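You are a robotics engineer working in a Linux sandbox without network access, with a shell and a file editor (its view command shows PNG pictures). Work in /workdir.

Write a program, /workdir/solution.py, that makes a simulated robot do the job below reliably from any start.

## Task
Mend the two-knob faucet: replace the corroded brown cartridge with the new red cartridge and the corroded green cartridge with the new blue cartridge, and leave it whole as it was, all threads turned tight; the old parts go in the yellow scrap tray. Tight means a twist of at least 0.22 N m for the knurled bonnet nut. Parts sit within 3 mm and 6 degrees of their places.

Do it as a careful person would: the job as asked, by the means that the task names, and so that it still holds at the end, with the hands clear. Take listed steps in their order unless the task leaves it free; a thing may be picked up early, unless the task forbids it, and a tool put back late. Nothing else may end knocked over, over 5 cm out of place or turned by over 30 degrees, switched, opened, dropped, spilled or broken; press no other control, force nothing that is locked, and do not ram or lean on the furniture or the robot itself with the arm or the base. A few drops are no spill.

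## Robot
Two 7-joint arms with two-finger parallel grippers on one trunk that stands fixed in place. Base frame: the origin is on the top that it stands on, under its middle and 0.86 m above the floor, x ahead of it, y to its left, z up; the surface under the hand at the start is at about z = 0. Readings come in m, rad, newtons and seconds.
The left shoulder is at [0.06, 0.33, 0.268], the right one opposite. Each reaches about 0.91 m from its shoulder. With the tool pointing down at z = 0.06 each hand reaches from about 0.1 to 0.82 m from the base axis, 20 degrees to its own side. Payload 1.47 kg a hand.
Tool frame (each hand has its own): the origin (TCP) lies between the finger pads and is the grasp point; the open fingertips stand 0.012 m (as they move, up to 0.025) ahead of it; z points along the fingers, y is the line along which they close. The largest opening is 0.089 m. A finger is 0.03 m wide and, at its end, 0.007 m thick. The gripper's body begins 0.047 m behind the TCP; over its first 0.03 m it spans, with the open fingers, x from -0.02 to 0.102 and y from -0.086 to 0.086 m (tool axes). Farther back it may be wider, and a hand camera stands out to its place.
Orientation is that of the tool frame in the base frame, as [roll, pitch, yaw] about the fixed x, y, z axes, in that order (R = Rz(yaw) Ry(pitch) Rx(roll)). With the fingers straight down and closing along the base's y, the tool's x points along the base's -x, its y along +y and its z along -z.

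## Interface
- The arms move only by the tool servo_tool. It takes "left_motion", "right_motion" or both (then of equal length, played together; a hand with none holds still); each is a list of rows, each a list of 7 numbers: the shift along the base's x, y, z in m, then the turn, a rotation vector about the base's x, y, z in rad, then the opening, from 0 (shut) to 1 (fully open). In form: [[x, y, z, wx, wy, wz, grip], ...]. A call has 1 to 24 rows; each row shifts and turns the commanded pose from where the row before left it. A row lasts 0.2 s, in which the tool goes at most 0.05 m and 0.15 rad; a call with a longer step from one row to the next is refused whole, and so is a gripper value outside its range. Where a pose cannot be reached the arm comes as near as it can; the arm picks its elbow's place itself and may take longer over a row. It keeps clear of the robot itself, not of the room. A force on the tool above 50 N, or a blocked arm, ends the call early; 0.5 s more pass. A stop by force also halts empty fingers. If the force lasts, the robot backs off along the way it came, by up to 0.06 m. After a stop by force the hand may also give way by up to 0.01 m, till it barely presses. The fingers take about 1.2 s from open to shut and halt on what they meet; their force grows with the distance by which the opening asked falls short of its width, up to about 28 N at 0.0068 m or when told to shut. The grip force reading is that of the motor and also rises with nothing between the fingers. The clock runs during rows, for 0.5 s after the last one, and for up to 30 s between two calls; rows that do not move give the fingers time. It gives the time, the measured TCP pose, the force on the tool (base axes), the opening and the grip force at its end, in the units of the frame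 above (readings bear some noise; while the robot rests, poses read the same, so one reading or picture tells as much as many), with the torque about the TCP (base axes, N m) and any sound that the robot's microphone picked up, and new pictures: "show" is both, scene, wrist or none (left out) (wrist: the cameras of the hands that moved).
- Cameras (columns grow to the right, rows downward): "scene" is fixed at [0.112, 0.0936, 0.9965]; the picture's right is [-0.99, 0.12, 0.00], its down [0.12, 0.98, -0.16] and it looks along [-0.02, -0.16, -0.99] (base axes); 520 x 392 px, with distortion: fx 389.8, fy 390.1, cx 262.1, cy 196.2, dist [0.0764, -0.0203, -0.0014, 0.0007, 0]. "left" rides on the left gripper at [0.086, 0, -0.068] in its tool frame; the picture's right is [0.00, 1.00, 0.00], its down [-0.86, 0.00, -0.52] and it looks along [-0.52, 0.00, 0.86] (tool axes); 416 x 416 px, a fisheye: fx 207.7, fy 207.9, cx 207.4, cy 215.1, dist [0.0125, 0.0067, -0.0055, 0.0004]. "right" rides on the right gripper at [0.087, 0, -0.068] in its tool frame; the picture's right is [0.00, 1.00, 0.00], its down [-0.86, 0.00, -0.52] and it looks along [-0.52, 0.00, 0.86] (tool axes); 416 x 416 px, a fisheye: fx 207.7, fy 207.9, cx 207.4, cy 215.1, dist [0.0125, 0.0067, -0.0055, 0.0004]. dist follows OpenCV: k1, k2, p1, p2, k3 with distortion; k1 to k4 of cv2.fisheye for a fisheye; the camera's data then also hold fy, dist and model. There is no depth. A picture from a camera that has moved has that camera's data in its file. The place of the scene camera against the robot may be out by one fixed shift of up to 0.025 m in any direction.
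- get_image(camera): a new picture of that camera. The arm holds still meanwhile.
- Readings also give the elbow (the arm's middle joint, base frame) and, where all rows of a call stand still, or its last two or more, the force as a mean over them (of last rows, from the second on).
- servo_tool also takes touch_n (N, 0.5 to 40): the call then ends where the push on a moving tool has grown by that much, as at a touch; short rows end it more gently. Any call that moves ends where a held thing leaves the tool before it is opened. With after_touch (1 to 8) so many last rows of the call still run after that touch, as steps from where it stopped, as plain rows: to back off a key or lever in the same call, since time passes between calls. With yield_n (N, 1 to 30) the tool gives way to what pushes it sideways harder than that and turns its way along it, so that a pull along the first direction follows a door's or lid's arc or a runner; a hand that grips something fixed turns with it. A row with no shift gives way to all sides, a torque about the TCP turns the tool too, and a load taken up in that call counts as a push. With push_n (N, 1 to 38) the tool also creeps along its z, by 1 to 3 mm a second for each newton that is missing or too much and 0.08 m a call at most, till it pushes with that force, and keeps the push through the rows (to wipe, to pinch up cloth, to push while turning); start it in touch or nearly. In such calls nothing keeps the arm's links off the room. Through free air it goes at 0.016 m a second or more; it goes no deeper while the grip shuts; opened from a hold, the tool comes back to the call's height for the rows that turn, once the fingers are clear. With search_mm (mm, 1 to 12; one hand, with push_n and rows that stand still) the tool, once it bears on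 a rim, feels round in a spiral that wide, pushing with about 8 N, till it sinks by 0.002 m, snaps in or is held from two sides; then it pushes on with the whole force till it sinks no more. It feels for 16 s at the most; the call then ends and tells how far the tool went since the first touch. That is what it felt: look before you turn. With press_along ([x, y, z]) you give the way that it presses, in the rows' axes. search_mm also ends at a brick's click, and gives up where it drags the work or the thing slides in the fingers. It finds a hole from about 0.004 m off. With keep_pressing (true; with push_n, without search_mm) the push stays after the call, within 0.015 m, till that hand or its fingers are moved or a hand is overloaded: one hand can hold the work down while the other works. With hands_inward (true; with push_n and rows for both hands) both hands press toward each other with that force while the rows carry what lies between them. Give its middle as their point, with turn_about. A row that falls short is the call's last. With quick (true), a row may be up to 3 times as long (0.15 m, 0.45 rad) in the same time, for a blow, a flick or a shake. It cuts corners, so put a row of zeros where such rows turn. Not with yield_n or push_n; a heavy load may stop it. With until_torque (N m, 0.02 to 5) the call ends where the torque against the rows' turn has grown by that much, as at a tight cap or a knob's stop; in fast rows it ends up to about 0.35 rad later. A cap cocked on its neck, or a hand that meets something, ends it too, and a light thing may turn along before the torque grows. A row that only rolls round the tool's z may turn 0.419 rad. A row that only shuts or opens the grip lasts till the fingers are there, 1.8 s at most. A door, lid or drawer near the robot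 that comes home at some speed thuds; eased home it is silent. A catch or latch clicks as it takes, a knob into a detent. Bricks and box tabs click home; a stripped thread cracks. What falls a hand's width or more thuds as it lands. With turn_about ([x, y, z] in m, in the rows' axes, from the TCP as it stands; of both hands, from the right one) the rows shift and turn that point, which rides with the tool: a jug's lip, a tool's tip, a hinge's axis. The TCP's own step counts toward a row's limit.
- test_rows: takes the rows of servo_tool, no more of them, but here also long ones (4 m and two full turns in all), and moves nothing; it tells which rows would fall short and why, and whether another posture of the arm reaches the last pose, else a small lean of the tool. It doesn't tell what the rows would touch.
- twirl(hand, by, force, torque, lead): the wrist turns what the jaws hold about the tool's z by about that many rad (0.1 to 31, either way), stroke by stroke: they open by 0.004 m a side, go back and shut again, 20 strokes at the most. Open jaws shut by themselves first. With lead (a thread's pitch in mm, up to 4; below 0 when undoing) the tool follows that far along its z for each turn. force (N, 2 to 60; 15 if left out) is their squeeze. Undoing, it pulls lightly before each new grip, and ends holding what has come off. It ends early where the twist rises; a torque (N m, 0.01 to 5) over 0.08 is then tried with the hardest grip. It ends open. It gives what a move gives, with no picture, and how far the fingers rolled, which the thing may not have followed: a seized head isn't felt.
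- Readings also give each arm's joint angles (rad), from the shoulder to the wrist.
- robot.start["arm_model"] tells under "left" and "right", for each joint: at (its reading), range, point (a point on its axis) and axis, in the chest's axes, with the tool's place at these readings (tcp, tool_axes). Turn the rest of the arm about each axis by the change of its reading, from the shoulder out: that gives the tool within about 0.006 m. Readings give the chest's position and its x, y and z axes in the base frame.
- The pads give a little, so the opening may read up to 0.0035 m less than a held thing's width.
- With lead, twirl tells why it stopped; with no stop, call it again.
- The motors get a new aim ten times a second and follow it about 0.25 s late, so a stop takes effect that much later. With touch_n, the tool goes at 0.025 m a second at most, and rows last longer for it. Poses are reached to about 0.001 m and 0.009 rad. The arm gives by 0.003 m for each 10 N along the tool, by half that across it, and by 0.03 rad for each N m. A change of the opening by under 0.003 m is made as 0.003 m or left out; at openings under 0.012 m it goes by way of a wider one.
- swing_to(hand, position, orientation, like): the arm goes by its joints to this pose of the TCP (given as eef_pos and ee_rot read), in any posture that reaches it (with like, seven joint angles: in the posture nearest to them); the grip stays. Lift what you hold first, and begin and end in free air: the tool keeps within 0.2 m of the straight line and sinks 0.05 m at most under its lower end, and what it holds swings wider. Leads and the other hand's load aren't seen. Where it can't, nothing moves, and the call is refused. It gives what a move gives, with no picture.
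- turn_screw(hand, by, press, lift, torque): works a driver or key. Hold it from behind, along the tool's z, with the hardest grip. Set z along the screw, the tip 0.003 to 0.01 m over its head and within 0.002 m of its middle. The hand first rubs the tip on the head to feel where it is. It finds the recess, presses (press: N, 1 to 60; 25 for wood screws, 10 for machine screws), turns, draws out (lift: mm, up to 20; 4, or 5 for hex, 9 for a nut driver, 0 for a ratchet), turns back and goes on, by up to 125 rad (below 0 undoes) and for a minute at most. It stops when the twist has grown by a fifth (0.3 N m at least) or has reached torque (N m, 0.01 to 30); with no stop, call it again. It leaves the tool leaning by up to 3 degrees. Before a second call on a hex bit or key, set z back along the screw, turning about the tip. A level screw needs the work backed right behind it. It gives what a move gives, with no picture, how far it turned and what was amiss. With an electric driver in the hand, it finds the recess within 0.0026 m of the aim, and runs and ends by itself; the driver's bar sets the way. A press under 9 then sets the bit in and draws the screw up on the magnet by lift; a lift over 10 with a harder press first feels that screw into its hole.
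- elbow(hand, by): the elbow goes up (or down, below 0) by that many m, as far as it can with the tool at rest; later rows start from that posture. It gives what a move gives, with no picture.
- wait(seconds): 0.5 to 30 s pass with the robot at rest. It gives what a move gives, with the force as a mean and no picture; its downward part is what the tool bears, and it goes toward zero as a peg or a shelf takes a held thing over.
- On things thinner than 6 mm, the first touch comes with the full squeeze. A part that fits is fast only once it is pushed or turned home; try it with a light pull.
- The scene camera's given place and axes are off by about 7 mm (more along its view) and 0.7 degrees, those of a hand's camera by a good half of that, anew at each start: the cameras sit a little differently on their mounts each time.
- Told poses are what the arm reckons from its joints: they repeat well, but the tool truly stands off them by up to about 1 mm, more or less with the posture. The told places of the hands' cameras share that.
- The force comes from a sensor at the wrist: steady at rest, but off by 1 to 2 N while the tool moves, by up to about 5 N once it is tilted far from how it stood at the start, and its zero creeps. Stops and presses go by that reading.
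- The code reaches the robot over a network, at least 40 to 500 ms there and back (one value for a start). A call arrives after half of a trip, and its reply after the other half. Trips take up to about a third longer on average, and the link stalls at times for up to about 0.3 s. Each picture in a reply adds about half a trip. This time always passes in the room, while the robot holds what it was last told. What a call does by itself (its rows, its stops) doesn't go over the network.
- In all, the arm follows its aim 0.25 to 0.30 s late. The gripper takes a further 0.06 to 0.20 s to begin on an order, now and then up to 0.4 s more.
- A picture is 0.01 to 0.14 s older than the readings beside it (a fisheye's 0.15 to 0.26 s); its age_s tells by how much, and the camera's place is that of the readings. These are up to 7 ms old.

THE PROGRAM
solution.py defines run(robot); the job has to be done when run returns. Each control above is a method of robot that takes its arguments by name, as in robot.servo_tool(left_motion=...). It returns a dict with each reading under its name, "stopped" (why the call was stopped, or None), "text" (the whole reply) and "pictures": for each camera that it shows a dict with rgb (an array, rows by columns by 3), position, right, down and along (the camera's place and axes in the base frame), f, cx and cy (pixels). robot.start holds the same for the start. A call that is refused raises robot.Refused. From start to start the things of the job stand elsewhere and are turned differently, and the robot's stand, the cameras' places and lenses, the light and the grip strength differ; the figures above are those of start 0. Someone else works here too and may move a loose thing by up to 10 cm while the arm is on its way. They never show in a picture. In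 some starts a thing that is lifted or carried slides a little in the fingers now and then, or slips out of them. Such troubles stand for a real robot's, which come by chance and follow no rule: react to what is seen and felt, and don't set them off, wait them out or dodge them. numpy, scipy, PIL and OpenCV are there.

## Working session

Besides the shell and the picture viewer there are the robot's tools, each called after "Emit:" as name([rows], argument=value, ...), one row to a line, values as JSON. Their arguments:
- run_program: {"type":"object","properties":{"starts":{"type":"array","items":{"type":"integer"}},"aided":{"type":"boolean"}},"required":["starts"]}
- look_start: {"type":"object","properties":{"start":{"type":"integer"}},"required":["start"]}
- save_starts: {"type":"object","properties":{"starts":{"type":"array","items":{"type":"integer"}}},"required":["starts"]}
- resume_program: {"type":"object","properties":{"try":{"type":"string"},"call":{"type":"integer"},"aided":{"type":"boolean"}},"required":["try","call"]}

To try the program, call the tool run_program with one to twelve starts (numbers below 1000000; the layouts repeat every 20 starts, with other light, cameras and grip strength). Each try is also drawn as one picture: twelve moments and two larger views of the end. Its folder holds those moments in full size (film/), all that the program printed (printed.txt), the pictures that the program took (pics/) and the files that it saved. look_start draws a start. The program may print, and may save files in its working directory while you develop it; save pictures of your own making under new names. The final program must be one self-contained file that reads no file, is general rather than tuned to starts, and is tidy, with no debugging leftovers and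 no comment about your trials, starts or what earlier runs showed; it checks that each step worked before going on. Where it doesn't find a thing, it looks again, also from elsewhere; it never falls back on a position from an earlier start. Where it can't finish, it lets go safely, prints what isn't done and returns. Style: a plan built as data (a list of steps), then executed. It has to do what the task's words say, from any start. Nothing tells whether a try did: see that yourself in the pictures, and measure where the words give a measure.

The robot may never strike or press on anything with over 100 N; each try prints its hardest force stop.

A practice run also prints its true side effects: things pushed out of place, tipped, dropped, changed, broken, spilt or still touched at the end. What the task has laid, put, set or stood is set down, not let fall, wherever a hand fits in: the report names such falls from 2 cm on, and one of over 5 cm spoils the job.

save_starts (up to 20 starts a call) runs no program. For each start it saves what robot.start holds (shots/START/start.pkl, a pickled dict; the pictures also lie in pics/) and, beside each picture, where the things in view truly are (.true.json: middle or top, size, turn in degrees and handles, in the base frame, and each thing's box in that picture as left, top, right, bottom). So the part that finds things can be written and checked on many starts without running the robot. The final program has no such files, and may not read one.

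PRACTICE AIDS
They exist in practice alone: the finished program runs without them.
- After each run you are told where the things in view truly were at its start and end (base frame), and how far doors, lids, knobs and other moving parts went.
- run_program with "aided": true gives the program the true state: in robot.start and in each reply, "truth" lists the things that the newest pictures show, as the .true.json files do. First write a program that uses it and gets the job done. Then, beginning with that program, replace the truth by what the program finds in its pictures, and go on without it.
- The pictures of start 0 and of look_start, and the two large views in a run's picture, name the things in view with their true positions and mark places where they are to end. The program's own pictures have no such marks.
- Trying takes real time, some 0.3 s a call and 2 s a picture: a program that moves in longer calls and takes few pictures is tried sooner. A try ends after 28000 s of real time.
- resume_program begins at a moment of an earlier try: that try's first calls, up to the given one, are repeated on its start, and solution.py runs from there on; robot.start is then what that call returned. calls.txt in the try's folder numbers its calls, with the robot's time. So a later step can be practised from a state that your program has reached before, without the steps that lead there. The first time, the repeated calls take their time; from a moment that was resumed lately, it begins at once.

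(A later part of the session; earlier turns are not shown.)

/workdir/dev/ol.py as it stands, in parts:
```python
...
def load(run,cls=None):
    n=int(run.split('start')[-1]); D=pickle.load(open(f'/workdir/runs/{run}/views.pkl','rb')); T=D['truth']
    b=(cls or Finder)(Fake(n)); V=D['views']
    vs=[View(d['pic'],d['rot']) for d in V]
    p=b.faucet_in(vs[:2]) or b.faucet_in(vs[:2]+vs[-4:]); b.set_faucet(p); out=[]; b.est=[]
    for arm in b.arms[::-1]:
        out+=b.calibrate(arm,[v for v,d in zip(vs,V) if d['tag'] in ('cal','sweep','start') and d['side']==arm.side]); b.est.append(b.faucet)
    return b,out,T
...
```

```bash
cd /workdir; W=220 dev/L 045_start88 "insert', 'blue" | head -120
```

```text
===== ('insert', 'blue cartridge') calls 782 t 1007.7 real 09:27:39
> insert blue cartridge
  > bring blue cartridge 
    > stand_up blue cartridge
      > park blue cartridge
    > sight_faucet 
       #784 l t1009 2 [0.3558 0.2037 0.164] j7 -2.12 F [-0.3, 0.4, -1.6] Tz 0.03 g 0.0309 
       #785 l t1011 swing_to 1 [0.355 0.0276 0.19 ] j0.8 -0.1 0.0 2.3 0.0 1.0 -2.3 OFF 0.00 F [0.1, -0.1, -1.0] Tz 0.03 g 0.0309 
       #787 l t1012 1 [0.3551 0.0292 0.1896] j7 -2.35 F [-0.3, 0.6, -1.3] Tz 0.02 g 0.0309 
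       view 63 
       #790 l t1015 swing_to 1 [0.3556 -0.0905 0.1893] j0.9 0.2 0.1 1.9 -0.0 1.0 -2.2 OFF 0.10 F [-0.4, 0.2, -1.2] Tz 0.03 g 0.0309 
       #792 l t1017 1 [0.355 -0.0928 0.1908] j7 -2.17 F [-0.3, 0.2, -1.2] Tz 0.02 g 0.0309 
       view 64 
    < sight_faucet [0.3354 -0.0308 0. ] yaw 0.000 ERR [0.4 -0.8] ty -90.0
    > pick blue cartridge 
      > take_up blue cartridge 
         #795 l t1020 swing_to 1 [0.3534 0.0976 0.257] j0.6 -0.3 0.0 2.3 -0.0 1.2 -2.3 OFF 0.00 F [-0.5, -0.1, -1.5] Tz 0.02 g 0.0309 
         #796 l t1022 swing_to 1 [0.2795 0.2392 0.2458] j0.4 -0.9 -0.0 2.7 -0.0 1.3 -2.4 OFF 0.01 F [-0.2, 0.0, -0.9] Tz 0.03 g 0.0309 
         #797 l t1024 swing_to 1 [0.3255 0.3957 0.2755] j-0.2 -0.7 0.0 2.5 0.0 1.3 -2.5 OFF 0.01 F [-0.4, 0.1, -1.3] Tz 0.03 g 0.0309 
         #798 l t1026 swing_to 1 [0.2607 0.5693 0.2998] j-0.8 -0.6 -0.0 2.4 -0.0 1.4 -2.6 OFF 0.06 F [-0.1, 0.3, -1.7] Tz 0.03 g 0.0309 
         #800 l t1027 1 [0.2596 0.5705 0.2996] j7 -2.59 F [-0.2, -0.1, -1.7] Tz 0.02 g 0.0309 
         #801 r t1029 swing_to 1 [0.3766 -0.3659 0.231] j-0.1 -0.5 -0.0 2.5 -0.0 1.1 -1.8 OFF 0.02 F [-0.4, -0.1, -0.1] Tz 0.02 g 0.0208 
         #802 r t1031 swing_to 1 [0.3081 -0.1443 0.1649] j0.6 -0.5 0.0 2.7 0.0 0.9 -0.9 OFF 0.01 F [-0.4, -0.1, 0.2] Tz 0.02 g 0.0208 
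         #804 r t1034 2 {'touch_n': 8} [0.3087 -0.1446 0.1124] j7 -0.94 F [-0.2, 0.0, 0.2] Tz 0.01 g 0.0309 
        > confirm right blue cartridge
           view 65 
        < confirm (True, 'q 0.60', '[0.308 -0.144 0.042] tilt 0 ERR [0.5 0.9 0.] tt 0 ty 18.0')
        > lower_around right blue cartridge 
           #807 r t1036 1 [0.3088 -0.1446 0.1127] j7 -0.94 F [-0.2, 0.0, 0.1] Tz 0.01 g 0.0309 
           #808 r t1037 1 [0.3086 -0.1435 0.1117] j7 -0.93 F [-0.3, 0.0, 0.0] Tz 0.01 g 0.0309 
           #809 r t1038 1 [0.3083 -0.1444 0.1127] j7 -0.93 F [-0.5, 0.0, 0.0] Tz 0.02 g 0.0309 
           #810 r t1040 1 {'touch_n': 5} [0.3082 -0.1445 0.0679] j7 -0.94 F [-0.3, 0.1, 0.3] Tz 0.01 g 0.0309 
           #811 r t1041 1 [0.3088 -0.1434 0.0676] j7 -0.93 F [-0.3, 0.1, 0.0] Tz 0.01 g 0.0309 
           #812 r t1042 1 [0.3084 -0.1447 0.0675] j7 -0.93 F [-0.3, 0.1, 0.0] Tz 0.01 g 0.0309 
         #813 r t1044 1 [0.3083 -0.1447 0.0675] j7 -0.93 F [-0.2, 0.0, 0.1] Tz 0.01 g 0.0151 
         #814 r t1045 3 [0.3082 -0.1447 0.0869] j7 -0.93 F [-0.4, -0.3, -0.3] Tz 0.01 g 0.0151 
     #816 r t1047 5 [0.3346 -0.0825 0.1463] j0.7 -0.2 0.1 2.5 0.0 0.8 -0.8 F [-0.4, -0.2, -0.2] Tz 0.01 g 0.0151 
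   view 66 HELD blue cartridge [0.335 -0.082 0.121] tilt 0 ERR [-0.1 0.7 -0.2] tt 1 ty 18.0
   FAUCET [0.3354 -0.0308 0. ] yaw 0.000 ERR [0.4 -0.8] ty -90.0
  > feel_in right 
     #819 r t1049 1 [0.3358 -0.0828 0.1475] j7 -0.85 F [-0.4, 0.0, -0.2] Tz 0.01 g 0.0151 
     #820 r t1050 1 [0.3349 -0.0814 0.1473] j7 -0.85 F [-0.4, -0.1, -0.2] Tz 0.02 g 0.0151 
     #821 r t1052 1 {'touch_n': 2.5} [0.335 -0.0817 0.1266] j7 -0.85 F [-0.1, 1.1, -4.3] Tz 0.0 g 0.0147 TOUCH 
   #838 r SLIDE -0.0216 28 [0.335 -0.0817 0.1266] -> [0.3336 -0.081 0.1061] g 0.0147 127:-0/1 126:6/3 125:7/2 123:8/1 122:11/2 121:12/1 118:12/1 116:11/1 111:8/1 109:9/0 108:11/1 108:17/2 108:22/5 108:24/3 106:26/2 106:2
   #839 r t1069 1 [0.3345 -0.081 0.1079] j7 -0.83 F [-0.2, 0.0, -0.1] Tz 0.02 g 0.0309 
   #840 r t1070 3 [0.334 -0.0813 0.1534] j7 -0.84 F [-0.2, 0.0, -0.1] Tz 0.02 g 0.0309 
  > press blue cartridge
     #841 r t1072 1 [0.3343 -0.0813 0.1533] j7 -0.84 F [-0.2, -0.1, -0.2] Tz 0.02 g 0.0 
     #843 r t1073 1 [0.3344 -0.0814 0.167] j7 -0.84 F [0.0, -0.1, -0.1] Tz 0.02 g 0.0 
     #844 r t1074 swing_to 1 [0.3358 -0.0819 0.1658] j0.7 -0.3 0.0 2.5 -0.0 0.9 -0.8 OFF 0.01 F [-0.3, -0.1, -0.1] Tz 0.01 g 0.0 
     #846 r t1075 1 [0.3355 -0.0819 0.1655] j7 -0.84 F [-0.3, -0.1, 0.0] Tz 0.02 g 0.0 
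     #847 r t1077 1 {'touch_n': 3} [0.3351 -0.0813 0.1389] j7 -0.84 F [-0.2, 0.2, 0.5] Tz 0.02 g 0.0 TOUCH 
     #859 r SLIDE -0.02 35 [0.3351 -0.0813 0.1389] -> [0.3345 -0.0829 0.1389] g 0.0 139:4/1 139:9/1 139:13/2 139:19/3 139:22/3 139:28/4 139:28/4 139:29/3 139:30/2 139:32/2 139:36/2 139:0/0
     #860 r t1089 1 [0.3347 -0.083 0.1762] j7 -0.85 F [-0.2, -0.2, -0.2] Tz 0.01 g 0.0 
  < press (0.0031, False)
  > take_off blue cartridge
    > sight_faucet 
       #861 r t1092 swing_to 1 [0.3551 0.029 0.1901] j0.8 0.0 0.0 2.1 0.0 1.0 -2.3 OFF 0.04 F [-0.1, -0.1, 0.0] Tz 0.02 g 0.0 
       #863 r t1093 1 [0.3553 0.0292 0.1901] j7 -2.26 F [-0.2, -0.1, 0.1] Tz 0.02 g 0.0 
       view 67 
       #866 r t1096 swing_to 1 [0.3551 -0.0905 0.1892] j0.7 -0.3 -0.0 2.4 0.0 1.0 -2.5 OFF 0.00 F [-0.2, 0.0, 0.1] Tz 0.02 g 0.0 
       #868 r t1098 1 [0.3552 -0.0914 0.1899] j7 -2.46 F [-0.2, -0.1, -0.1] Tz 0.02 g 0.0 
       view 68 
    < sight_faucet [0.3368 -0.0294 0. ] yaw -0.001 ERR [1.8 0.6] ty -90.0
    > take_hold blue cartridge 
       #871 r t1101 swing_to 1 [0.3366 -0.0802 0.1647] j0.7 -0.2 0.0 2.5 0.0 0.9 -2.4 OFF 0.03 F [-0.3, -0.2, 0.2] Tz 0.02 g 0.0 
       #873 r t1102 1 {'touch_n': 8} [0.3372 -0.081 0.152] j7 -2.42 F [-0.2, -0.1, 0.1] Tz 0.02 g 0.0309 
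      > lower_around right blue cartridge 
         #874 r t1103 1 [0.3373 -0.0808 0.1523] j7 -2.42 F [-0.1, 0.0, 0.1] Tz 0.02 g 0.0309 
         #875 r t1104 1 [0.3373 -0.0808 0.1522] j7 -2.40 F [-0.2, -0.1, 0.1] Tz 0.02 g 0.0309 
         #876 r t1105 1 [0.3358 -0.0796 0.1518] j7 -2.41 F [-0.3, -0.1, 0.2] Tz 0.02 g 0.0309 
         #877 r t1107 1 {'touch_n': 5} [0.3355 -0.0803 0.1066] j7 -2.41 F [-0.2, -0.1, 0.3] Tz 0.03 g 0.0309 
         #878 r t1108 1 [0.3375 -0.0799 0.1064] j7 -2.42 F [-0.1, -0.2, 0.1] Tz 0.02 g 0.0309 
         #879 r t1109 1 [0.3367 -0.08 0.1075] j7 -2.40 F [-0.1, 0.0, 0.1] Tz 0.01 g 0.0309 
       #880 r t1110 1 [0.3364 -0.0811 0.1074] j7 -2.41 F [-0.1, 0.2, 0.0] Tz 0.01 g 0.0147 
    > draw right 
       #900 r SLIDE 0.048 13 [0.3364 -0.0811 0.1074] -> [0.337 -0.0783 0.1576] g 0.0147 107:-4/2 111:-5/2 112:-9/3 114:-8/2 116:-11/0 119:-11/0 121:-11/1 124:-11/2 127:-10/1 130:-9/2 134:-5/1 136:-0/0 140:-0/0 142:-0/0 1
    > park blue cartridge
       #902 r t1131 1 [0.337 -0.0783 0.1577] j7 -2.40 F [-0.1, -0.2, -0.3] Tz 0.02 g 0.0147 
       #903 r t1138 5 {'touch_n': 8} [0.2523 0.0309 0.0932] j0.8 0.0 0.2 2.4 -0.0 0.7 -2.0 F [-0.2, -0.2, -0.1] Tz 0.02 g 0.0147 
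      > set_down right 
         #904 r t1140 3 {'touch_n': 2.5} [0.2524 0.031 0.0678] j7 -2.03 F [0.1, 0.1, 0.5] Tz 0.03 g 0.0147 TOUCH 
         #905 r t1141 1 [0.2524 0.031 0.0678] j7 -2.03 F [-0.2, -0.1, 0.1] Tz 0.03 g 0.0309 
         #906 r t1142 3 [0.2522 0.0306 0.1135] j7 -2.06 F [-0.1, -0.1, -0.3] Tz 0.02 g 0.0309 
      > confirm right blue cartridge
         view 69 
      < confirm (True, 'q 0.70', '[0.251 0.031 0.042] tilt 0 ERR [1.4 0.1 0.] tt 0 ty 18.0')
   TROUBLE the blue cartridge does not sit home
> back_off 
   #909 r t1145 4 [0.2522 0.0307 0.1802] j7 -2.09 F [-0.1, -0.2, 0.2] Tz 0.02 g 0.0309 
> insert blue cartridge
  > bring blue cartridge 
    > stand_up blue cartridge
      > park blue cartridge
    > sight_faucet 
       #910 r t1147 swing_to 1 [0.3557 0.0311 0.1898] j0.7 0.0 0.2 2.1 -0.0 1.0 -2.3 OFF 0.15 F [-0.1, -0.1, 0.1] Tz 0.02 g 0.0309 
       #912 r t1150 1 [0.3584 0.0304 0.1906] j7 -2.26 F [-0.2, -0.3, 0.1] Tz 0.01 g 0.0888 
       view 70 
       #915 r t1152 swing_to 1 [0.3564 -0.09 0.1893] j0.6 -0.3 0.0 2.4 0.0 1.0 -2.5 OFF 0.05 F [-0.3, 0.6, 0.2] Tz 0.02 g 0.0888 
       #917 r t1154 1 [0.3574 -0.0891 0.1901] j7 -2.48 F [-0.1, -0.1, 0.2] Tz 0.02 g 0.0888 
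       view 71 
    < sight_faucet [0.3372 -0.0294 0. ] yaw 0.001 ERR [2.2 0.6] ty -90.0
    > pick blue cartridge 
      > take_up blue cartridge 
         #920 r t1157 1 [0.3574 -0.089 0.1901] j7 -2.48 F [-0.2, -0.2, 0.1] Tz 0.02 g 0.0315 
         #921 r t1158 swing_to 1 [0.2507 0.0312 0.1647] j1.1 -0.1 0.0 2.4 0.0 0.9 -2.1 OFF 0.01 F [-0.3, -0.3, 0.1] Tz 0.01 g 0.0315 
         #923 r t1161 2 {'touch_n': 8} [0.2519 0.0308 0.1125] j7 -2.06 F [-0.2, -0.2, 0.1] Tz 0.01 g 0.0315 
        > confirm right blue cartridge
           view 72 
        < confirm (True, 'q 0.70', '[0.251 0.031 0.042] tilt 0 ERR [1.5 0.4 0.] tt 0 ty 18.0')
        > lower_around right blue cartridge 
           #926 r t1163 1 [0.2519 0.0309 0.1125] j7 -2.06 F [-0.2, -0.2, 0.1] Tz 0.02 g 0.0315 
           #927 r t1164 1 [0.2519 0.0309 0.1125] j7 -2.06 F [-0.2, -0.3, 0.2] Tz 0.02 g 0.0315 
           #928 r t1165 1 [0.2518 0.032 0.1125] j7 -2.06 F [-0.1, -0.3, 0.2] Tz 0.02 g 0.0315 
           #929 r t1168 1 {'touch_n': 5} [0.2515 0.0317 0.0671] j7 -2.06 F [-0.2, -0.3, 0.1] Tz 0.01 g 0.0315 
           #930 r t1168 1 [0.2515 0.0317 0.0674] j7 -2.06 F [-0.3, -0.3, 0.2] Tz 0.01 g 0.0315 
         #931 r t1170 1 [0.2515 0.0317 0.0674] j7 -2.06 F [-0.1, -0.1, 0.2] Tz 0.01 g 0.0147 
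         #932 r t1171 3 [0.2511 0.031 0.088] j7 -2.05 F [-0.3, -0.2, -0.3] Tz 0.0 g 0.0147 
     #934 r t1173 6 [0.3371 -0.0804 0.1471] j0.9 -0.2 -0.1 2.5 -0.0 0.8 -2.4 F [-0.3, -0.4, -0.1] Tz 0.02 g 0.0147 
   view 73 HELD blue cartridge [0.337 -0.08 0.122] tilt 0 ERR [0.8 1. -1.4] tt 1 ty 18.0
```

```bash
cd /workdir; cat dev/layer.py
```

```text
# ================================================================ practice layer
import pickle, time, traceback, functools, os, sys
np.set_printoptions(precision=4, suppress=True, linewidth=250, legacy='1.25')
LOG = open('log.txt', 'a', buffering=1)
def log(*a): print(*a, file=LOG)
DEPTH = [0]; NCALL = [0]; NVIEW = [0]; TRUTH = {}; B = [None]
TN = {'cover': 'chrome spout cover', 'tray': 'yellow scrap tray', 'red knob': 'red faucet knob', 'blue knob': 'blue faucet knob',
      'red nut': 'knurled bonnet nut', 'blue nut': 'knurled bonnet nut', 'red cartridge': 'new red cartridge', 'blue cartridge': 'new blue cartridge',
      'brown cartridge': 'corroded brown cartridge', 'green cartridge': 'corroded green cartridge'}
MID = {'cover': (-0.034, 0, 0.052), 'tray': (0, 0, 0.011), 'knob': (0, 0, 0.016), 'nut': (0, 0, 0.0085), 'cartridge': (0, 0, 0.03)}
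def ind(): return '  ' * DEPTH[0]
def true_of(part, near):
    c = [t for t in B[0].readings.get('truth') or [] if t['name'] == TN[part.name]]
    return min(c, key=lambda t: np.linalg.norm(vec(*t['centre']) - near)) if c else None
def err(part, pose):
    if pose is None: return 'no pose'
    m = pose(MID[part.kind.name]); t = true_of(part, m)
    s = '%s tilt %.0f' % (np.round(m, 3), math.degrees(pose.tilt))
    return s + (' ERR %s ttilt %s tyaw %s' % (np.round((m - t['centre']) * 1000, 1), t.get('tilt'), t.get('yaw')) if t else '')
class Spy:
    def __init__(self, robot): self.r = robot; self.start = robot.start; self.Refused = robot.Refused
    def __getattr__(self, name):
        def f(**k):
            try: reply = getattr(self.r, name)(**k)
            except self.r.Refused as e:
                log(ind(), 'REFUSED', name, e); raise
            NCALL[0] += 1
            if name == 'test_rows':
                if 'fall short' in reply['text']: log(ind(), '  test:', reply['text'][:200].replace('\n', ' '))
            elif name not in ('wait', 'get_image'):
                h = 'left' if 'left_motion' in k or k.get('hand') == 'left' else 'right'
                rows = np.array(k.get(h + '_motion', [[0] * 7]))
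                extra = [x for x in reply['text'].split('\n') if not x.startswith(('left_', 'right_', 'chest', 'time', 'stopped', 'taken', 'stops so', 'hardest press', 'left joints', 'right joints'))]
                st = (reply['stopped'] or '').replace('the force on the tool changed by as much as was asked', 'TOUCH').split('; the commanded')[0]
                if QUIET[0] is not None:
                    F = reply[h + '_wrist_force']; o = 'left' if h == 'right' else 'right'; G = reply[o + '_wrist_force']
                    QUIET[0].append('%.0f:%.0f/%.0f%s%s' % (reply[h + '_eef_pos'][2] * 1000, F[2], math.hypot(*F[:2]), '(%.0f)' % G[2] if reply[o + '_eef_pos'][2] < 0.16 else '', '!' + st[17:110] + str(extra)[:60] if st or extra else ''))
                else: log(ind(), '#%d' % NCALL[0], h[0], 't%.0f' % reply['time'], name if name != 'servo_tool' else '', len(rows), {a: b for a, b in k.items() if 'motion' not in a and a not in ('like', 'position', 'orientation', 'hand')} or '',
                    np.array(reply[h + '_eef_pos']), 'j' + ' '.join('%.1f' % j for j in reply[h + '_joint angles']) if name == 'swing_to' or len(rows) > 4 else 'j7 %.2f' % reply[h + '_joint angles'][6], 'OFF %.2f' % np.abs(np.array(k['like']) - reply[h + '_joint angles']).max() if name == 'swing_to' else '', 'F', reply[h + '_wrist_force'], 'Tz', reply[h + '_ft_torque'][2], 'g', reply[h + '_finger_gap'], st[:150], str(extra)[:200] if extra else '')
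            return reply
        return f
def trace(cls, name, after=None):
    inner = getattr(cls, name)
    @functools.wraps(inner)
    def outer(self, *a, **k):
        desc = ' '.join(x.name if isinstance(x, Part) else x.side if isinstance(x, Arm) else x if isinstance(x, str) else '' for x in a)
        log(ind() + '>', name, desc, 'cpu%.0f' % time.process_time()); DEPTH[0] += 1
        try: out = inner(self, *a, **k)
        except Trouble as e:
            log(ind(), 'TROUBLE', e); raise
        finally: DEPTH[0] -= 1
        if after: log(ind() + '<', name, after(self, out, *a))
        return out
    setattr(cls, name, outer)
def ferr(b, *_):
    t = [t for t in b.readings.get('truth') or [] if t['name'] == 'faucet body']
    return '%s yaw %.3f' % (b.faucet.pos, rotvec(b.faucet.rot)[2]) + (' ERR %s tyaw %s' % (np.round((b.faucet.pos - t[0]['centre'])[:2] * 1000, 1), t[0]['yaw']) if t else '')
LAST = [None]
_view = Arm.view
def view(self):
    v = _view(self); NVIEW[0] += 1; LAST[0] = v
    pickle.dump({'pic': v.picture, 'rot': v.tool, 'pos': self.pos, 'side': self.side, 'err': self.camera_error, 'gains': self.camera_gains, 'gap': self.gap,
                 'truth': self.readings.get('truth'), 'faucet': B[0].faucet and tuple(B[0].faucet),
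                 'parts': {n: (p.place, p.pose and tuple(p.pose)) for n, p in B[0].parts.items()}}, open('v%03d.pkl' % NVIEW[0], 'wb'))
    log(ind(), 'view', NVIEW[0], ('HELD ' + self.load.name + ' ' + err(self.load, self.pose @ self.load_pose)) if self.load else '')
    return v
Arm.view = view
for n in ('survey', 'stand_up', 'take_off', 'scrap', 'insert', 'screw_on', 'fit_cover', 'fit_knob', 'withdraw', 'draw', 'pull_off', 'take_up', 'pick', 'park', 'set_down', 'take_hold', 'hold_board',
          'lower_around', 'bring', 'feel_in', 'regrip', 'back_off', 'rest'):
    if n != 'rest': trace(Plumber, n)
for n in ('tighten', 'is_fast'): trace(Plumber, n, lambda b, out, *a: out)
trace(Plumber, 'press', lambda b, out, *a: (round(out[0], 4), 'snap' in out[1]))
trace(Plumber, 'sight_faucet', ferr)
trace(Plumber, 'calibrate', lambda b, out, arm, views: '%s cam %s gains %s' % (ferr(b), np.round(arm.camera_error * 1000, 1), np.round(arm.camera_gains, 2)))
trace(Plumber, 'locate', lambda b, out, part: err(part, part.pose))
trace(Plumber, 'ranked', lambda b, out, part, views: [('%.2f' % b.rating(part, views, p), err(part, p)) for p in out])
trace(Plumber, 'confirm', lambda b, out, arm, part: (out, 'q %.2f' % LAST[0].quality(part.kind.marks, part.pose), err(part, part.pose)))
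_travel = Bench.travel
def travel(self, arm, goal, then=()):
    n = NCALL[0]; ok = _travel(self, arm, goal, then)
    if not ok and NCALL[0] > n: log(ind(), 'noway', arm.side, goal.pos, 'wrist', goal((0, 0, -0.25)), 'x', np.round(goal.rot[:, 0], 1))
    return ok
Bench.travel = travel
_glide = Bench.glide
def glide(self, arm, *a):
    if not arm.load: log(ind(), 'GLIDE', arm.side, arm.pos, '->', a[0].pos)
    return _glide(self, arm, *a)
Bench.glide = glide
_feel = Plumber.feel_in
def feel_in(self, arm, pose, within, **k):
    arm.view(); t = [t for t in self.readings.get('truth') or [] if t['name'] == 'faucet body']
    log(ind(), 'FAUCET', ferr(self)); return _feel(self, arm, pose, within, **k)
Plumber.feel_in = feel_in
_slide = Arm.slide
QUIET = [None]
def slide(self, by, most):
    QUIET[0] = []; z = self.pos
    try: return _slide(self, by, most)
    finally:
        q, QUIET[0] = QUIET[0], None
        log(ind(), '#%d' % NCALL[0], self.side[0], 'SLIDE', round(by, 4), most, z, '->', self.pos, 'g', self.gap, ' '.join(q))
Arm.slide = slide
def save_state(b, index):
    pickle.dump({'index': index, 'calls': NCALL[0], 'faucet': b.faucet and tuple(b.faucet), 'keep_out': b.keep_out, 'model': b.readings['arm_model'],
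                 'parts': {n: (p.place, p.pose and tuple(p.pose)) for n, p in b.parts.items()},
                 'without': [(v.picture, v.tool, v.gains, v.origin, v.axes) for v in b.parts['cover'].views_without] if index == 1 else None,
                 'arms': [dict(aim=tuple(a.aim), asked_gap=a.asked_gap, camera_error=a.camera_error, camera_gains=a.camera_gains, resting=a.resting) for a in b.arms]},
                open('state%02d.pkl' % index, 'wb'))
_attempt = attempt
def attempt(plumber, *step):
    B[0] = plumber
    if step in FULL_PLAN: save_state(plumber, FULL_PLAN.index(step))
    log('=====', step, 'calls', NCALL[0], 't', plumber.readings['time'], 'real', time.strftime('%H:%M:%S'))
    return _attempt(plumber, *step)
FULL_PLAN = list(PLAN)
_run = run
def run(robot):
    global PLAN
    spy = Spy(robot)
    if globals().get('RESUME'):
        st = pickle.load(open(RESUME, 'rb')); spy.start = dict(robot.start, arm_model=st['model']); NCALL[0] = st['calls']
        PLAN = PLAN[st['index']:]; init = Plumber.__init__
        def again(b, r):
            init(b, r); b.faucet, b.keep_out = Pose(*st['faucet']), st['keep_out']
            s1 = pickle.load(open(RESUME[:-6] + '01.pkl', 'rb')); W = []
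            for pic, tool, g, o, ax in s1.get('without') or []:
                W.append(View(pic, tool, gains=g)); W[-1].origin, W[-1].axes = o, ax; b.unlabelled(W[-1])
            for p in b.parts.values():
                if p.place == 'seat': p.views_without = W
            for n, (place, pose) in st['parts'].items(): b.parts[n].place, b.parts[n].pose = place.replace('tray', 'bench') if place else None, pose and Pose(*pose)
            for a, d in zip(b.arms, st['arms']): a.__dict__.update(d); a.aim = Pose(*a.aim)
        Plumber.__init__ = again
    if globals().get('STEPS'): PLAN = STEPS
    if globals().get('UNTIL'): PLAN = [s for s in PLAN if FULL_PLAN.index(s) < UNTIL]
    try: _run(spy)
    except Exception:
        traceback.print_exc(); traceback.print_exc(file=LOG)
    log('END', time.strftime('%H:%M:%S'))
```

```bash
cd /workdir; cat > /tmp/a.py <<'E'
exec(open('/workdir/dev/ol.py').read())
for i in range(52,118):
    try: d=pickle.load(open(f'/workdir/runs/045_start88/v{i:03d}.pkl','rb'))
    except Exception as e: continue
    print(i,[(t['name'][:12],t['centre'],t.get('tilt'),t.get('yaw')) for t in d['truth'] or [] if t['name'] in('new blue cartridge','new red cartridge') and t['centre'][2]>0.07 and t['centre'][2]<0.1])
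E
python3 /tmp/a.py; grep "< press" runs/045_start88/log.txt; grep -h "< press" runs/04[05]_*/log.txt runs/039*/log.txt | sort | uniq -c | awk '{print $1,$4,$5}' | tr '\n' ';'
```

```text
52 [('new red cart', [0.336, 0.02, 0.082], 0, 121.0)]
53 [('new red cart', [0.336, 0.02, 0.082], 0, 121.0)]
54 [('new red cart', [0.336, 0.02, 0.082], 0, 121.0)]
55 [('new red cart', [0.336, 0.02, 0.082], 0, 121.0)]
56 [('new red cart', [0.336, 0.02, 0.082], 1, 121.0)]
57 [('new red cart', [0.336, 0.02, 0.082], 1, 121.0)]
58 [('new red cart', [0.335, 0.019, 0.082], 1, 121.0)]
59 [('new red cart', [0.335, 0.019, 0.082], 1, 121.0)]
60 [('new red cart', [0.335, 0.019, 0.082], 1, 121.0)]
61 [('new red cart', [0.335, 0.02, 0.082], 1, 121.0)]
62 [('new red cart', [0.335, 0.02, 0.082], 1, 121.0)]
63 [('new red cart', [0.335, 0.02, 0.082], 1, 121.0)]
64 [('new red cart', [0.335, 0.02, 0.082], 1, 121.0)]
65 [('new red cart', [0.335, 0.02, 0.082], 1, 121.0)]
66 [('new red cart', [0.335, 0.02, 0.082], 1, 121.0)]
67 [('new red cart', [0.335, 0.02, 0.082], 1, 121.0), ('new blue car', [0.335, -0.081, 0.082], 0, 18.0)]
68 [('new red cart', [0.335, 0.02, 0.082], 1, 121.0), ('new blue car', [0.335, -0.081, 0.082], 0, 18.0)]
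69 [('new red cart', [0.335, 0.02, 0.082], 1, 121.0)]
70 [('new red cart', [0.335, 0.02, 0.082], 1, 121.0)]
71 [('new red cart', [0.335, 0.02, 0.082], 1, 121.0)]
72 [('new red cart', [0.335, 0.02, 0.082], 1, 121.0)]
73 [('new red cart', [0.335, 0.02, 0.082], 1, 121.0)]
74 [('new red cart', [0.336, 0.02, 0.082], 1, 122.0), ('new blue car', [0.337, -0.081, 0.082], 0, 19.0)]
75 [('new red cart', [0.336, 0.02, 0.082], 1, 122.0), ('new blue car', [0.337, -0.081, 0.082], 0, 19.0)]
76 [('new red cart', [0.336, 0.02, 0.082], 1, 121.0)]
77 [('new red cart', [0.336, 0.02, 0.082], 1, 121.0)]
78 [('new red cart', [0.336, 0.02, 0.082], 1, 121.0)]
79 [('new red cart', [0.336, 0.02, 0.082], 1, 121.0)]
80 [('new red cart', [0.336, 0.02, 0.082], 1, 121.0)]
81 [('new red cart', [0.336, 0.02, 0.082], 1, 122.0), ('new blue car', [0.337, -0.081, 0.082], 0, 18.0)]
82 [('new red cart', [0.336, 0.02, 0.082], 1, 122.0), ('new blue car', [0.337, -0.081, 0.082], 0, 18.0)]
83 [('new red cart', [0.336, 0.02, 0.082], 1, 122.0)]
84 [('new red cart', [0.336, 0.02, 0.082], 1, 122.0)]
85 [('new red cart', [0.336, 0.02, 0.082], 1, 122.0)]
86 [('new red cart', [0.336, 0.02, 0.082], 1, 122.0)]
87 [('new red cart', [0.336, 0.02, 0.082], 1, 122.0)]
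88 [('new red cart', [0.336, 0.02, 0.082], 1, 122.0), ('new blue car', [0.337, -0.081, 0.082], 0, 18.0)]
89 [('new red cart', [0.336, 0.02, 0.082], 1, 122.0), ('new blue car', [0.337, -0.081, 0.082], 0, 18.0)]
90 [('new red cart', [0.336, 0.02, 0.082], 0, 121.0)]
91 [('new red cart', [0.336, 0.02, 0.082], 0, 121.0)]
92 [('new red cart', [0.336, 0.02, 0.082], 0, 121.0)]
93 [('new red cart', [0.336, 0.02, 0.082], 0, 121.0)]
94 [('new red cart', [0.336, 0.02, 0.082], 0, 121.0)]
95 [('new red cart', [0.336, 0.019, 0.082], 0, 121.0), ('new blue car', [0.337, -0.082, 0.082], 0, 18.0)]
96 [('new red cart', [0.336, 0.019, 0.082], 0, 121.0), ('new blue car', [0.337, -0.082, 0.082], 0, 18.0)]
97 [('new red cart', [0.336, 0.02, 0.082], 0, 121.0)]
98 [('new red cart', [0.336, 0.02, 0.082], 0, 121.0)]
99 [('new red cart', [0.336, 0.02, 0.082], 0, 121.0)]
100 [('new red cart', [0.336, 0.02, 0.082], 0, 121.0)]
101 [('new red cart', [0.336, 0.02, 0.082], 0, 121.0)]
102 [('new red cart', [0.336, 0.02, 0.082], 0, 122.0), ('new blue car', [0.337, -0.081, 0.082], 0, 19.0)]
103 [('new red cart', [0.336, 0.02, 0.082], 0, 122.0), ('new blue car', [0.337, -0.081, 0.082], 0, 19.0)]
104 [('new red cart', [0.336, 0.021, 0.082], 0, 122.0)]
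105 [('new red cart', [0.336, 0.021, 0.082], 0, 122.0)]
106 [('new red cart', [0.336, 0.021, 0.082], 0, 122.0)]
107 [('new red cart', [0.336, 0.021, 0.082], 0, 122.0)]
108 [('new red cart', [0.336, 0.021, 0.082], 0, 122.0)]
109 [('new red cart', [0.336, 0.02, 0.082], 0, 122.0), ('new blue car', [0.338, -0.081, 0.082], 0, 19.0)]
110 [('new red cart', [0.336, 0.02, 0.082], 0, 122.0), ('new blue car', [0.338, -0.081, 0.082], 0, 19.0)]
111 [('new red cart', [0.337, 0.021, 0.082], 0, 121.0)]
  < press (0.0002, False)
  < press (0.0031, False)
  < press (0.0031, False)
  < press (0.003, False)
  < press (0.003, False)
  < press (0.0033, False)
  < press (0.0032, False)
  < press (0.0032, False)
1 (-0.0001, False);4 (-0.0001, True);1 (-0.0002, False);2 (-0.0003, True);1 (-0.0004, True);2 (-0.0005, True);1 (-0.0006, True);3 (0.0, True);6 (0.0001, True);5 (0.0002, False);5 (0.0002, True);1 (0.0003, True);1 (0.0004, False);4 (0.0004, True);4 (0.0005, False);2 (0.0005, True);3 (0.0006, False);1 (0.0006, True);4 (0.0007, False);4 (0.0007, True);5 (0.0008, False);3 (0.0009, False);2 (0.001, False);2 (0.0011, False);3 (0.0012, False);2 (0.0014, False);1 (0.0016, False);2 (0.003, False);2 (0.0031, False);2 (0.0032, False);1 (0.0033, False);1 (0.0103, False);1 (0.0112, False);1 (0.0118, False);
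```

```bash
cd /workdir; grep "SLIDE -0.0" runs/045_start88/log.txt | sed 's/  */ /g' | cut -c1-330; ls runs/045_start88 | head -30
```

```text
 #447 l SLIDE -0.017 20 [0.3348 0.0184 0.124 ] -> [0.3344 0.0207 0.1056] g 0.0147 121:-5/1 118:-4/1 117:-1/2 117:5/3 117:8/3 117:13/4 117:15/1 114:15/2 114:18/3 111:18/1 109:18/1 107:20/2 106:23/2 106:2/2
 #573 l SLIDE -0.0225 28 [0.3359 0.0202 0.127 ] -> [0.3352 0.0211 0.1041] g 0.0147 127:1/2 127:5/3 124:5/1 124:10/3 122:9/1 120:9/1 117:9/0 115:9/1 112:9/0 110:9/1 107:9/1 107:15/3 107:18/3 107:23/4 106:23/2 104:24/0 104:-4/1
 #597 l SLIDE -0.02 35 [0.3362 0.0203 0.1358] -> [0.335 0.0213 0.136 ] g 0.0 136:2/2 136:8/2 136:11/3 136:16/4 136:19/3 136:24/3 136:27/4 136:29/3 136:31/3 136:32/2 136:33/1 136:35/3 136:-0/1
 #838 r SLIDE -0.0216 28 [ 0.335 -0.0817 0.1266] -> [ 0.3336 -0.081 0.1061] g 0.0147 127:-0/1 126:6/3 125:7/2 123:8/1 122:11/2 121:12/1 118:12/1 116:11/1 111:8/1 109:9/0 108:11/1 108:17/2 108:22/5 108:24/3 106:26/2 106:28/2 106:-4/2
 #859 r SLIDE -0.02 35 [ 0.3351 -0.0813 0.1389] -> [ 0.3345 -0.0829 0.1389] g 0.0 139:4/1 139:9/1 139:13/2 139:19/3 139:22/3 139:28/4 139:28/4 139:29/3 139:30/2 139:32/2 139:36/2 139:0/0
 #957 r SLIDE -0.0223 28 [ 0.3369 -0.0811 0.1272] -> [ 0.3366 -0.0808 0.1062] g 0.0147 127:-0/4 127:2/1 127:8/3 124:7/2 124:11/2 122:12/1 120:12/1 117:11/1 116:13/0 113:13/1 111:13/0 108:14/0 106:12/0 106:20/3 106:23/2 106:27/4 106:30/3 106:-5/1
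 #978 r SLIDE -0.02 35 [ 0.3373 -0.0798 0.1391] -> [ 0.3363 -0.0817 0.1389] g 0.0 139:5/2 139:10/2 139:14/3 139:19/3 139:22/2 139:28/4 139:27/2 139:30/2 139:31/1 139:33/2 139:35/1 139:1/0
 #1075 r SLIDE -0.0227 28 [ 0.3365 -0.0807 0.1274] -> [ 0.3367 -0.0806 0.1058] g 0.0147 127:0/4 127:4/2 127:7/2 124:8/2 124:9/1 123:14/3 120:11/0 119:14/1 115:13/1 112:12/0 110:12/0 108:13/1 107:13/1 106:21/5 106:23/2 106:27/3 106:28/2 106:-5/2
 #1096 r SLIDE -0.02 35 [ 0.3379 -0.08 0.139 ] -> [ 0.3373 -0.081 0.1388] g 0.0 139:5/2 139:10/2 139:14/3 139:19/4 139:22/2 139:27/4 139:29/3 139:30/2 139:31/2 139:32/1 139:35/1 139:3/2
 #1190 r SLIDE -0.0233 28 [ 0.3374 -0.0798 0.1284] -> [ 0.3374 -0.0802 0.1057] g 0.0147 128:2/4 128:5/3 125:5/1 124:7/1 124:12/3 121:9/1 120:13/1 119:13/1 116:14/0 114:13/0 111:13/1 108:13/1 107:16/2 107:22/4 107:25/4 107:25/1 106:30/4 106:-2/2
 #1212 r SLIDE -0.02 35 [ 0.3383 -0.0809 0.139 ] -> [ 0.3378 -0.0814 0.1388] g 0.0 139:6/3 139:10/2 139:13/1 139:20/5 139:22/2 139:27/3 139:28/3 139:29/2 139:30/2 139:34/2 139:35/2 139:37/2 139:2/0
 #1322 r SLIDE -0.0197 28 [ 0.3378 -0.08 0.1247] -> [ 0.3372 -0.0815 0.1062] g 0.0147 124:-4/2 124:1/1 124:7/4 124:12/3 123:14/3 121:13/1 120:14/2 116:13/0 114:14/1 111:13/1 108:14/1 107:16/2 107:20/3 107:26/3 106:27/3 106:27/1 106:28/1 106:31/2 106:-6/1
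 #1345 r SLIDE -0.02 35 [ 0.3384 -0.0802 0.1392] -> [ 0.3377 -0.0811 0.1391] g 0.0 139:5/2 139:10/2 139:13/1 139:19/5 139:22/2 139:28/5 139:28/2 139:29/2 139:30/2 139:32/2 139:35/1 139:3/1
 #1436 r SLIDE -0.0226 28 [ 0.3378 -0.0809 0.1274] -> [ 0.3378 -0.0804 0.1058] g 0.0147 127:-2/1 127:4/3 127:8/3 124:7/1 124:10/2 123:13/2 121:13/1 119:13/1 116:13/1 114:14/1 112:14/1 109:14/1 107:15/1 107:21/3 107:24/3 106:27/3 106:29/2 106:-4/2
 #1457 r SLIDE -0.02 35 [ 0.3384 -0.0803 0.1389] -> [ 0.3374 -0.0809 0.139 ] g 0.0 139:5/2 139:10/3 139:13/2 139:19/3 139:22/2 139:28/4 139:28/3 139:30/2 139:32/3 139:32/1 139:36/2 139:1/0
 #1554 r SLIDE -0.0224 28 [ 0.3373 -0.0806 0.1273] -> [ 0.3371 -0.0808 0.1065] g 0.0147 126:-4/1 126:1/3 126:5/4 122:3/1 122:7/2 120:8/0 120:12/3 118:13/2 116:13/1 114:14/1 112:14/1 109:14/1 107:15/0 107:20/3 107:26/5 107:26/2 106:26/0 106:28/1 106:-6/1
 #1575 r SLIDE -0.02 35 [ 0.3394 -0.0794 0.1389] -> [ 0.3382 -0.0805 0.139 ] g 0.0 139:5/2 139:10/3 139:13/2 139:20/5 139:22/2 139:27/2 139:29/3 139:30/1 139:32/2 139:33/2 139:36/1 139:1/0
calls.txt
film
film.png
log.txt
pics
printed.txt
solution.py
state00.pkl
state01.pkl
state02.pkl
state03.pkl
state04.pkl
state05.pkl
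state06.pkl
state07.pkl
state08.pkl
state09.pkl
state10.pkl
state11.pkl
state12.pkl
state18.pkl
v001.pkl
v002.pkl
v003.pkl
v004.pkl
v005.pkl
v006.pkl
v007.pkl
v008.pkl
v009.pkl
```

```bash
cd /workdir; for r in runs/045_* runs/040_*; do echo -n "$(basename $r): "; grep -A12 "> press" $r/log.txt | grep -E "SLIDE|> press|< press" | sed 's/  */ /g' | awk '/> press/{printf "%s-%s ",$3,substr($4,1,1)} /SLIDE/{printf "%s ",$2} /< press/{printf "%s | ",$3}'; echo; done; python3 - <<'E'
import pickle
for i in (67,):
    d=pickle.load(open(f'/workdir/runs/045_start88/v{i:03d}.pkl','rb'))
    for t in d['truth']: print(t)
E
```

```text
045_start80: red-c l (0.0007, | blue-c l (0.0008, | red-k r (0.0003, | blue-k r (0.0002, | 
045_start81: red-c l (0.0118, | red-c l (0.0103, | red-c l (0.0016, | blue-c l (0.0014, | red-k l (0.0007, | blue-k l (0.0004, | 
045_start82: red-c l (0.0005, | blue-c l (0.0002, | red-k l (0.0001, | blue-k l (-0.0001, | 
045_start83: red-c l (0.0011, | blue-c l (0.0012, | red-k l (0.0007, | blue-k l (0.0007, | 
045_start84: 
045_start85: red-c l (0.0007, | blue-c l (0.0008, | red-k l (0.0001, | blue-k l (0.0001, | 
045_start86: red-c l (0.0008, | blue-c r (0.0002, | red-k l (0.0007, | blue-k r (-0.0003, | 
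045_start87: red-c r (0.0009, | blue-c r (0.0112, | blue-c r (0.0009, | red-k r (0.0005, | blue-k r (0.0004, | 
045_start88: red-c l (0.0002, | blue-c r (0.0031, | blue-c r (0.0031, | blue-c r (0.003, | blue-c r (0.003, | blue-c r (0.0033, | blue-c r (0.0032, | blue-c r (0.0032, | 
045_start89: red-c l (0.0002, | blue-c l (0.0005, | red-k r (-0.0004, | blue-k r (-0.0005, | 
045_start92: red-c l (0.0005, | blue-c l (0.0004, | red-k l (0.0002, | blue-k r (0.0002, | 
045_start96: red-c l (0.0006, | blue-c l (0.0008, | red-k l (0.0006, | blue-k r (-0.0001, | 
040_start55: red-c l (0.0006, | blue-c l (0.0002, | red-k r (-0.0001, | blue-k r (0.0001, | 
040_start60: red-c l (0.0012, | blue-c l (0.0014, | red-k r (0.0004, | blue-k r (0.0001, | 
040_start61: red-c l (0.001, | blue-c l (0.001, | red-k l (0.0, | blue-k l (0.0, | 
040_start64: 
040_start65: red-c l (0.0005, | blue-c l (0.0009, | red-k l (0.0004, | blue-k l (0.0001, | 
040_start67: red-c r (0.0007, | blue-c r (0.0011, | red-k l (0.0002, | blue-k l (0.0002, | 
040_start69: 
040_start70: red-c l (-0.0001, | blue-c l (-0.0002, | red-k l (-0.0006, | blue-k l (-0.0005, | 
040_start72: red-c l (0.0006, | blue-c l (0.0007, | red-k l (0.0005, | blue-k r (0.0, | 
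040_start76: 
040_start78: 
040_start79: red-c l (0.0008, | blue-c l (0.0012, | red-k l (-0.0001, | blue-k l (-0.0003, | 
{'name': 'new red cartridge', 'centre': [0.335, 0.02, 0.082], 'size': [0.02, 0.02, 0.06], 'yaw': 121.0, 'tilt': 1, 'foot_top_z': [0.052, 0.112]}
{'name': 'new blue cartridge', 'centre': [0.335, -0.081, 0.082], 'size': [0.02, 0.02, 0.06], 'yaw': 18.0, 'tilt': 0, 'foot_top_z': [0.052, 0.112]}
{'name': 'chrome spout cover', 'centre': [0.103, -0.099, 0.052], 'size': [0.156, 0.123, 0.104], 'yaw': -90.0, 'tilt': 0, 'foot_top_z': [0.0, 0.104]}
{'name': 'knurled bonnet nut', 'centre': [0.335, 0.021, 0.075], 'size': [0.038, 0.036, 0.017], 'yaw': -10.0, 'tilt': 0, 'foot_top_z': [0.066, 0.083]}
{'name': 'knurled bonnet nut', 'centre': [0.355, -0.221, 0.021], 'size': [0.038, 0.036, 0.017], 'yaw': -22.0, 'tilt': 0, 'foot_top_z': [0.012, 0.029]}
{'name': 'red faucet knob', 'centre': [0.233, -0.109, 0.028], 'size': [0.041, 0.041, 0.032], 'yaw': 60.0, 'tilt': 0, 'foot_top_z': [0.012, 0.044]}
{'name': 'blue faucet knob', 'centre': [0.232, 0.091, 0.028], 'size': [0.041, 0.041, 0.032], 'yaw': -149.0, 'tilt': 0, 'foot_top_z': [0.012, 0.044]}
{'name': 'corroded brown cartridge', 'centre': [0.357, 0.152, 0.046], 'size': [0.02, 0.02, 0.06], 'yaw': -89.0, 'tilt': 0, 'foot_top_z': [0.016, 0.076]}
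{'name': 'corroded green cartridge', 'centre': [0.357, 0.204, 0.046], 'size': [0.02, 0.02, 0.06], 'yaw': -60.0, 'tilt': 0, 'foot_top_z': [0.016, 0.076]}
{'name': 'scrap', 'top': [0.346, 0.178, 0.016], 'size': [0.104, 0.079], 'yaw': -90.0}
{'name': 'faucet body', 'centre': [0.335, -0.03, 0.045], 'size': [0.16, 0.058, 0.062], 'yaw': -90.0, 'tilt': 0, 'foot_top_z': [0.014, 0.076]}
{'name': 'shaker start key', 'centre': [0.46, 0.015, 0.035], 'moves': 'slides', 'axis': [0.0, 0.0, -1.0], 'now': -0.0, 'shut_open': [0.0, 0.003]}
{'name': 'faucet repair board', 'centre': [0.296, -0.03, 0.02], 'size': [0.54, 0.2, 0.04], 'yaw': -90.0, 'tilt': 0, 'foot_top_z': [0.0, 0.04]}
{'name': 'shaker cradle', 'centre': [0.505, -0.002, 0.049], 'moves': 'turns', 'axis': [1.0, 0.0, 0.0], 'pivot': [0.505, -0.002, 0.037], 'now': -0.0, 'shut_open': [0.0, 8.0]}
{'name': 'yellow scrap tray', 'centre': [0.346, 0.178, 0.023], 'size': [0.11, 0.085, 0.022], 'yaw': -90.0, 'tilt': 0, 'foot_top_z': [0.012, 0.034]}
{'name': 'polish shaker', 'centre': [0.498, -0.01, 0.03], 'size': [0.11, 0.115, 0.059], 'yaw': -90.0, 'tilt': 0, 'foot_top_z': [0.0, 0.059]}
```

```bash
cd /workdir; sed -n 835,862p runs/045_start88/calls.txt | cut -c1-250; ls runs/045_start88/pics | sed -n 60,75p
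```

```text
835 1064.2 s servo_tool
836 1065.1 s servo_tool
837 1066.0 s servo_tool
838 1067.7 s servo_tool
839 1068.9 s servo_tool
840 1070.2 s servo_tool
841 1071.8 s servo_tool
842 1071.9 s test_rows
843 1072.8 s servo_tool
844 1073.8 s swing_to
845 1073.9 s test_rows
846 1074.8 s servo_tool
847 1076.8 s servo_tool
848 1077.7 s servo_tool
849 1078.6 s servo_tool
850 1079.5 s servo_tool
851 1080.3 s servo_tool
852 1081.2 s servo_tool
853 1082.0 s servo_tool
854 1082.9 s servo_tool
855 1083.8 s servo_tool
856 1084.7 s servo_tool
857 1085.6 s servo_tool
858 1086.4 s servo_tool
859 1088.3 s servo_tool
860 1089.2 s servo_tool
861 1091.8 s swing_to
862 1092.0 s test_rows
118_right.png
1206_right.json
1206_right.png
1212_right.json
1212_right.png
1217_right.json
1217_right.png
1224_right.json
1224_right.png
1235_right.json
1235_right.png
124_right.json
124_right.png
1282_right.json
1282_right.png
1287_right.json
```

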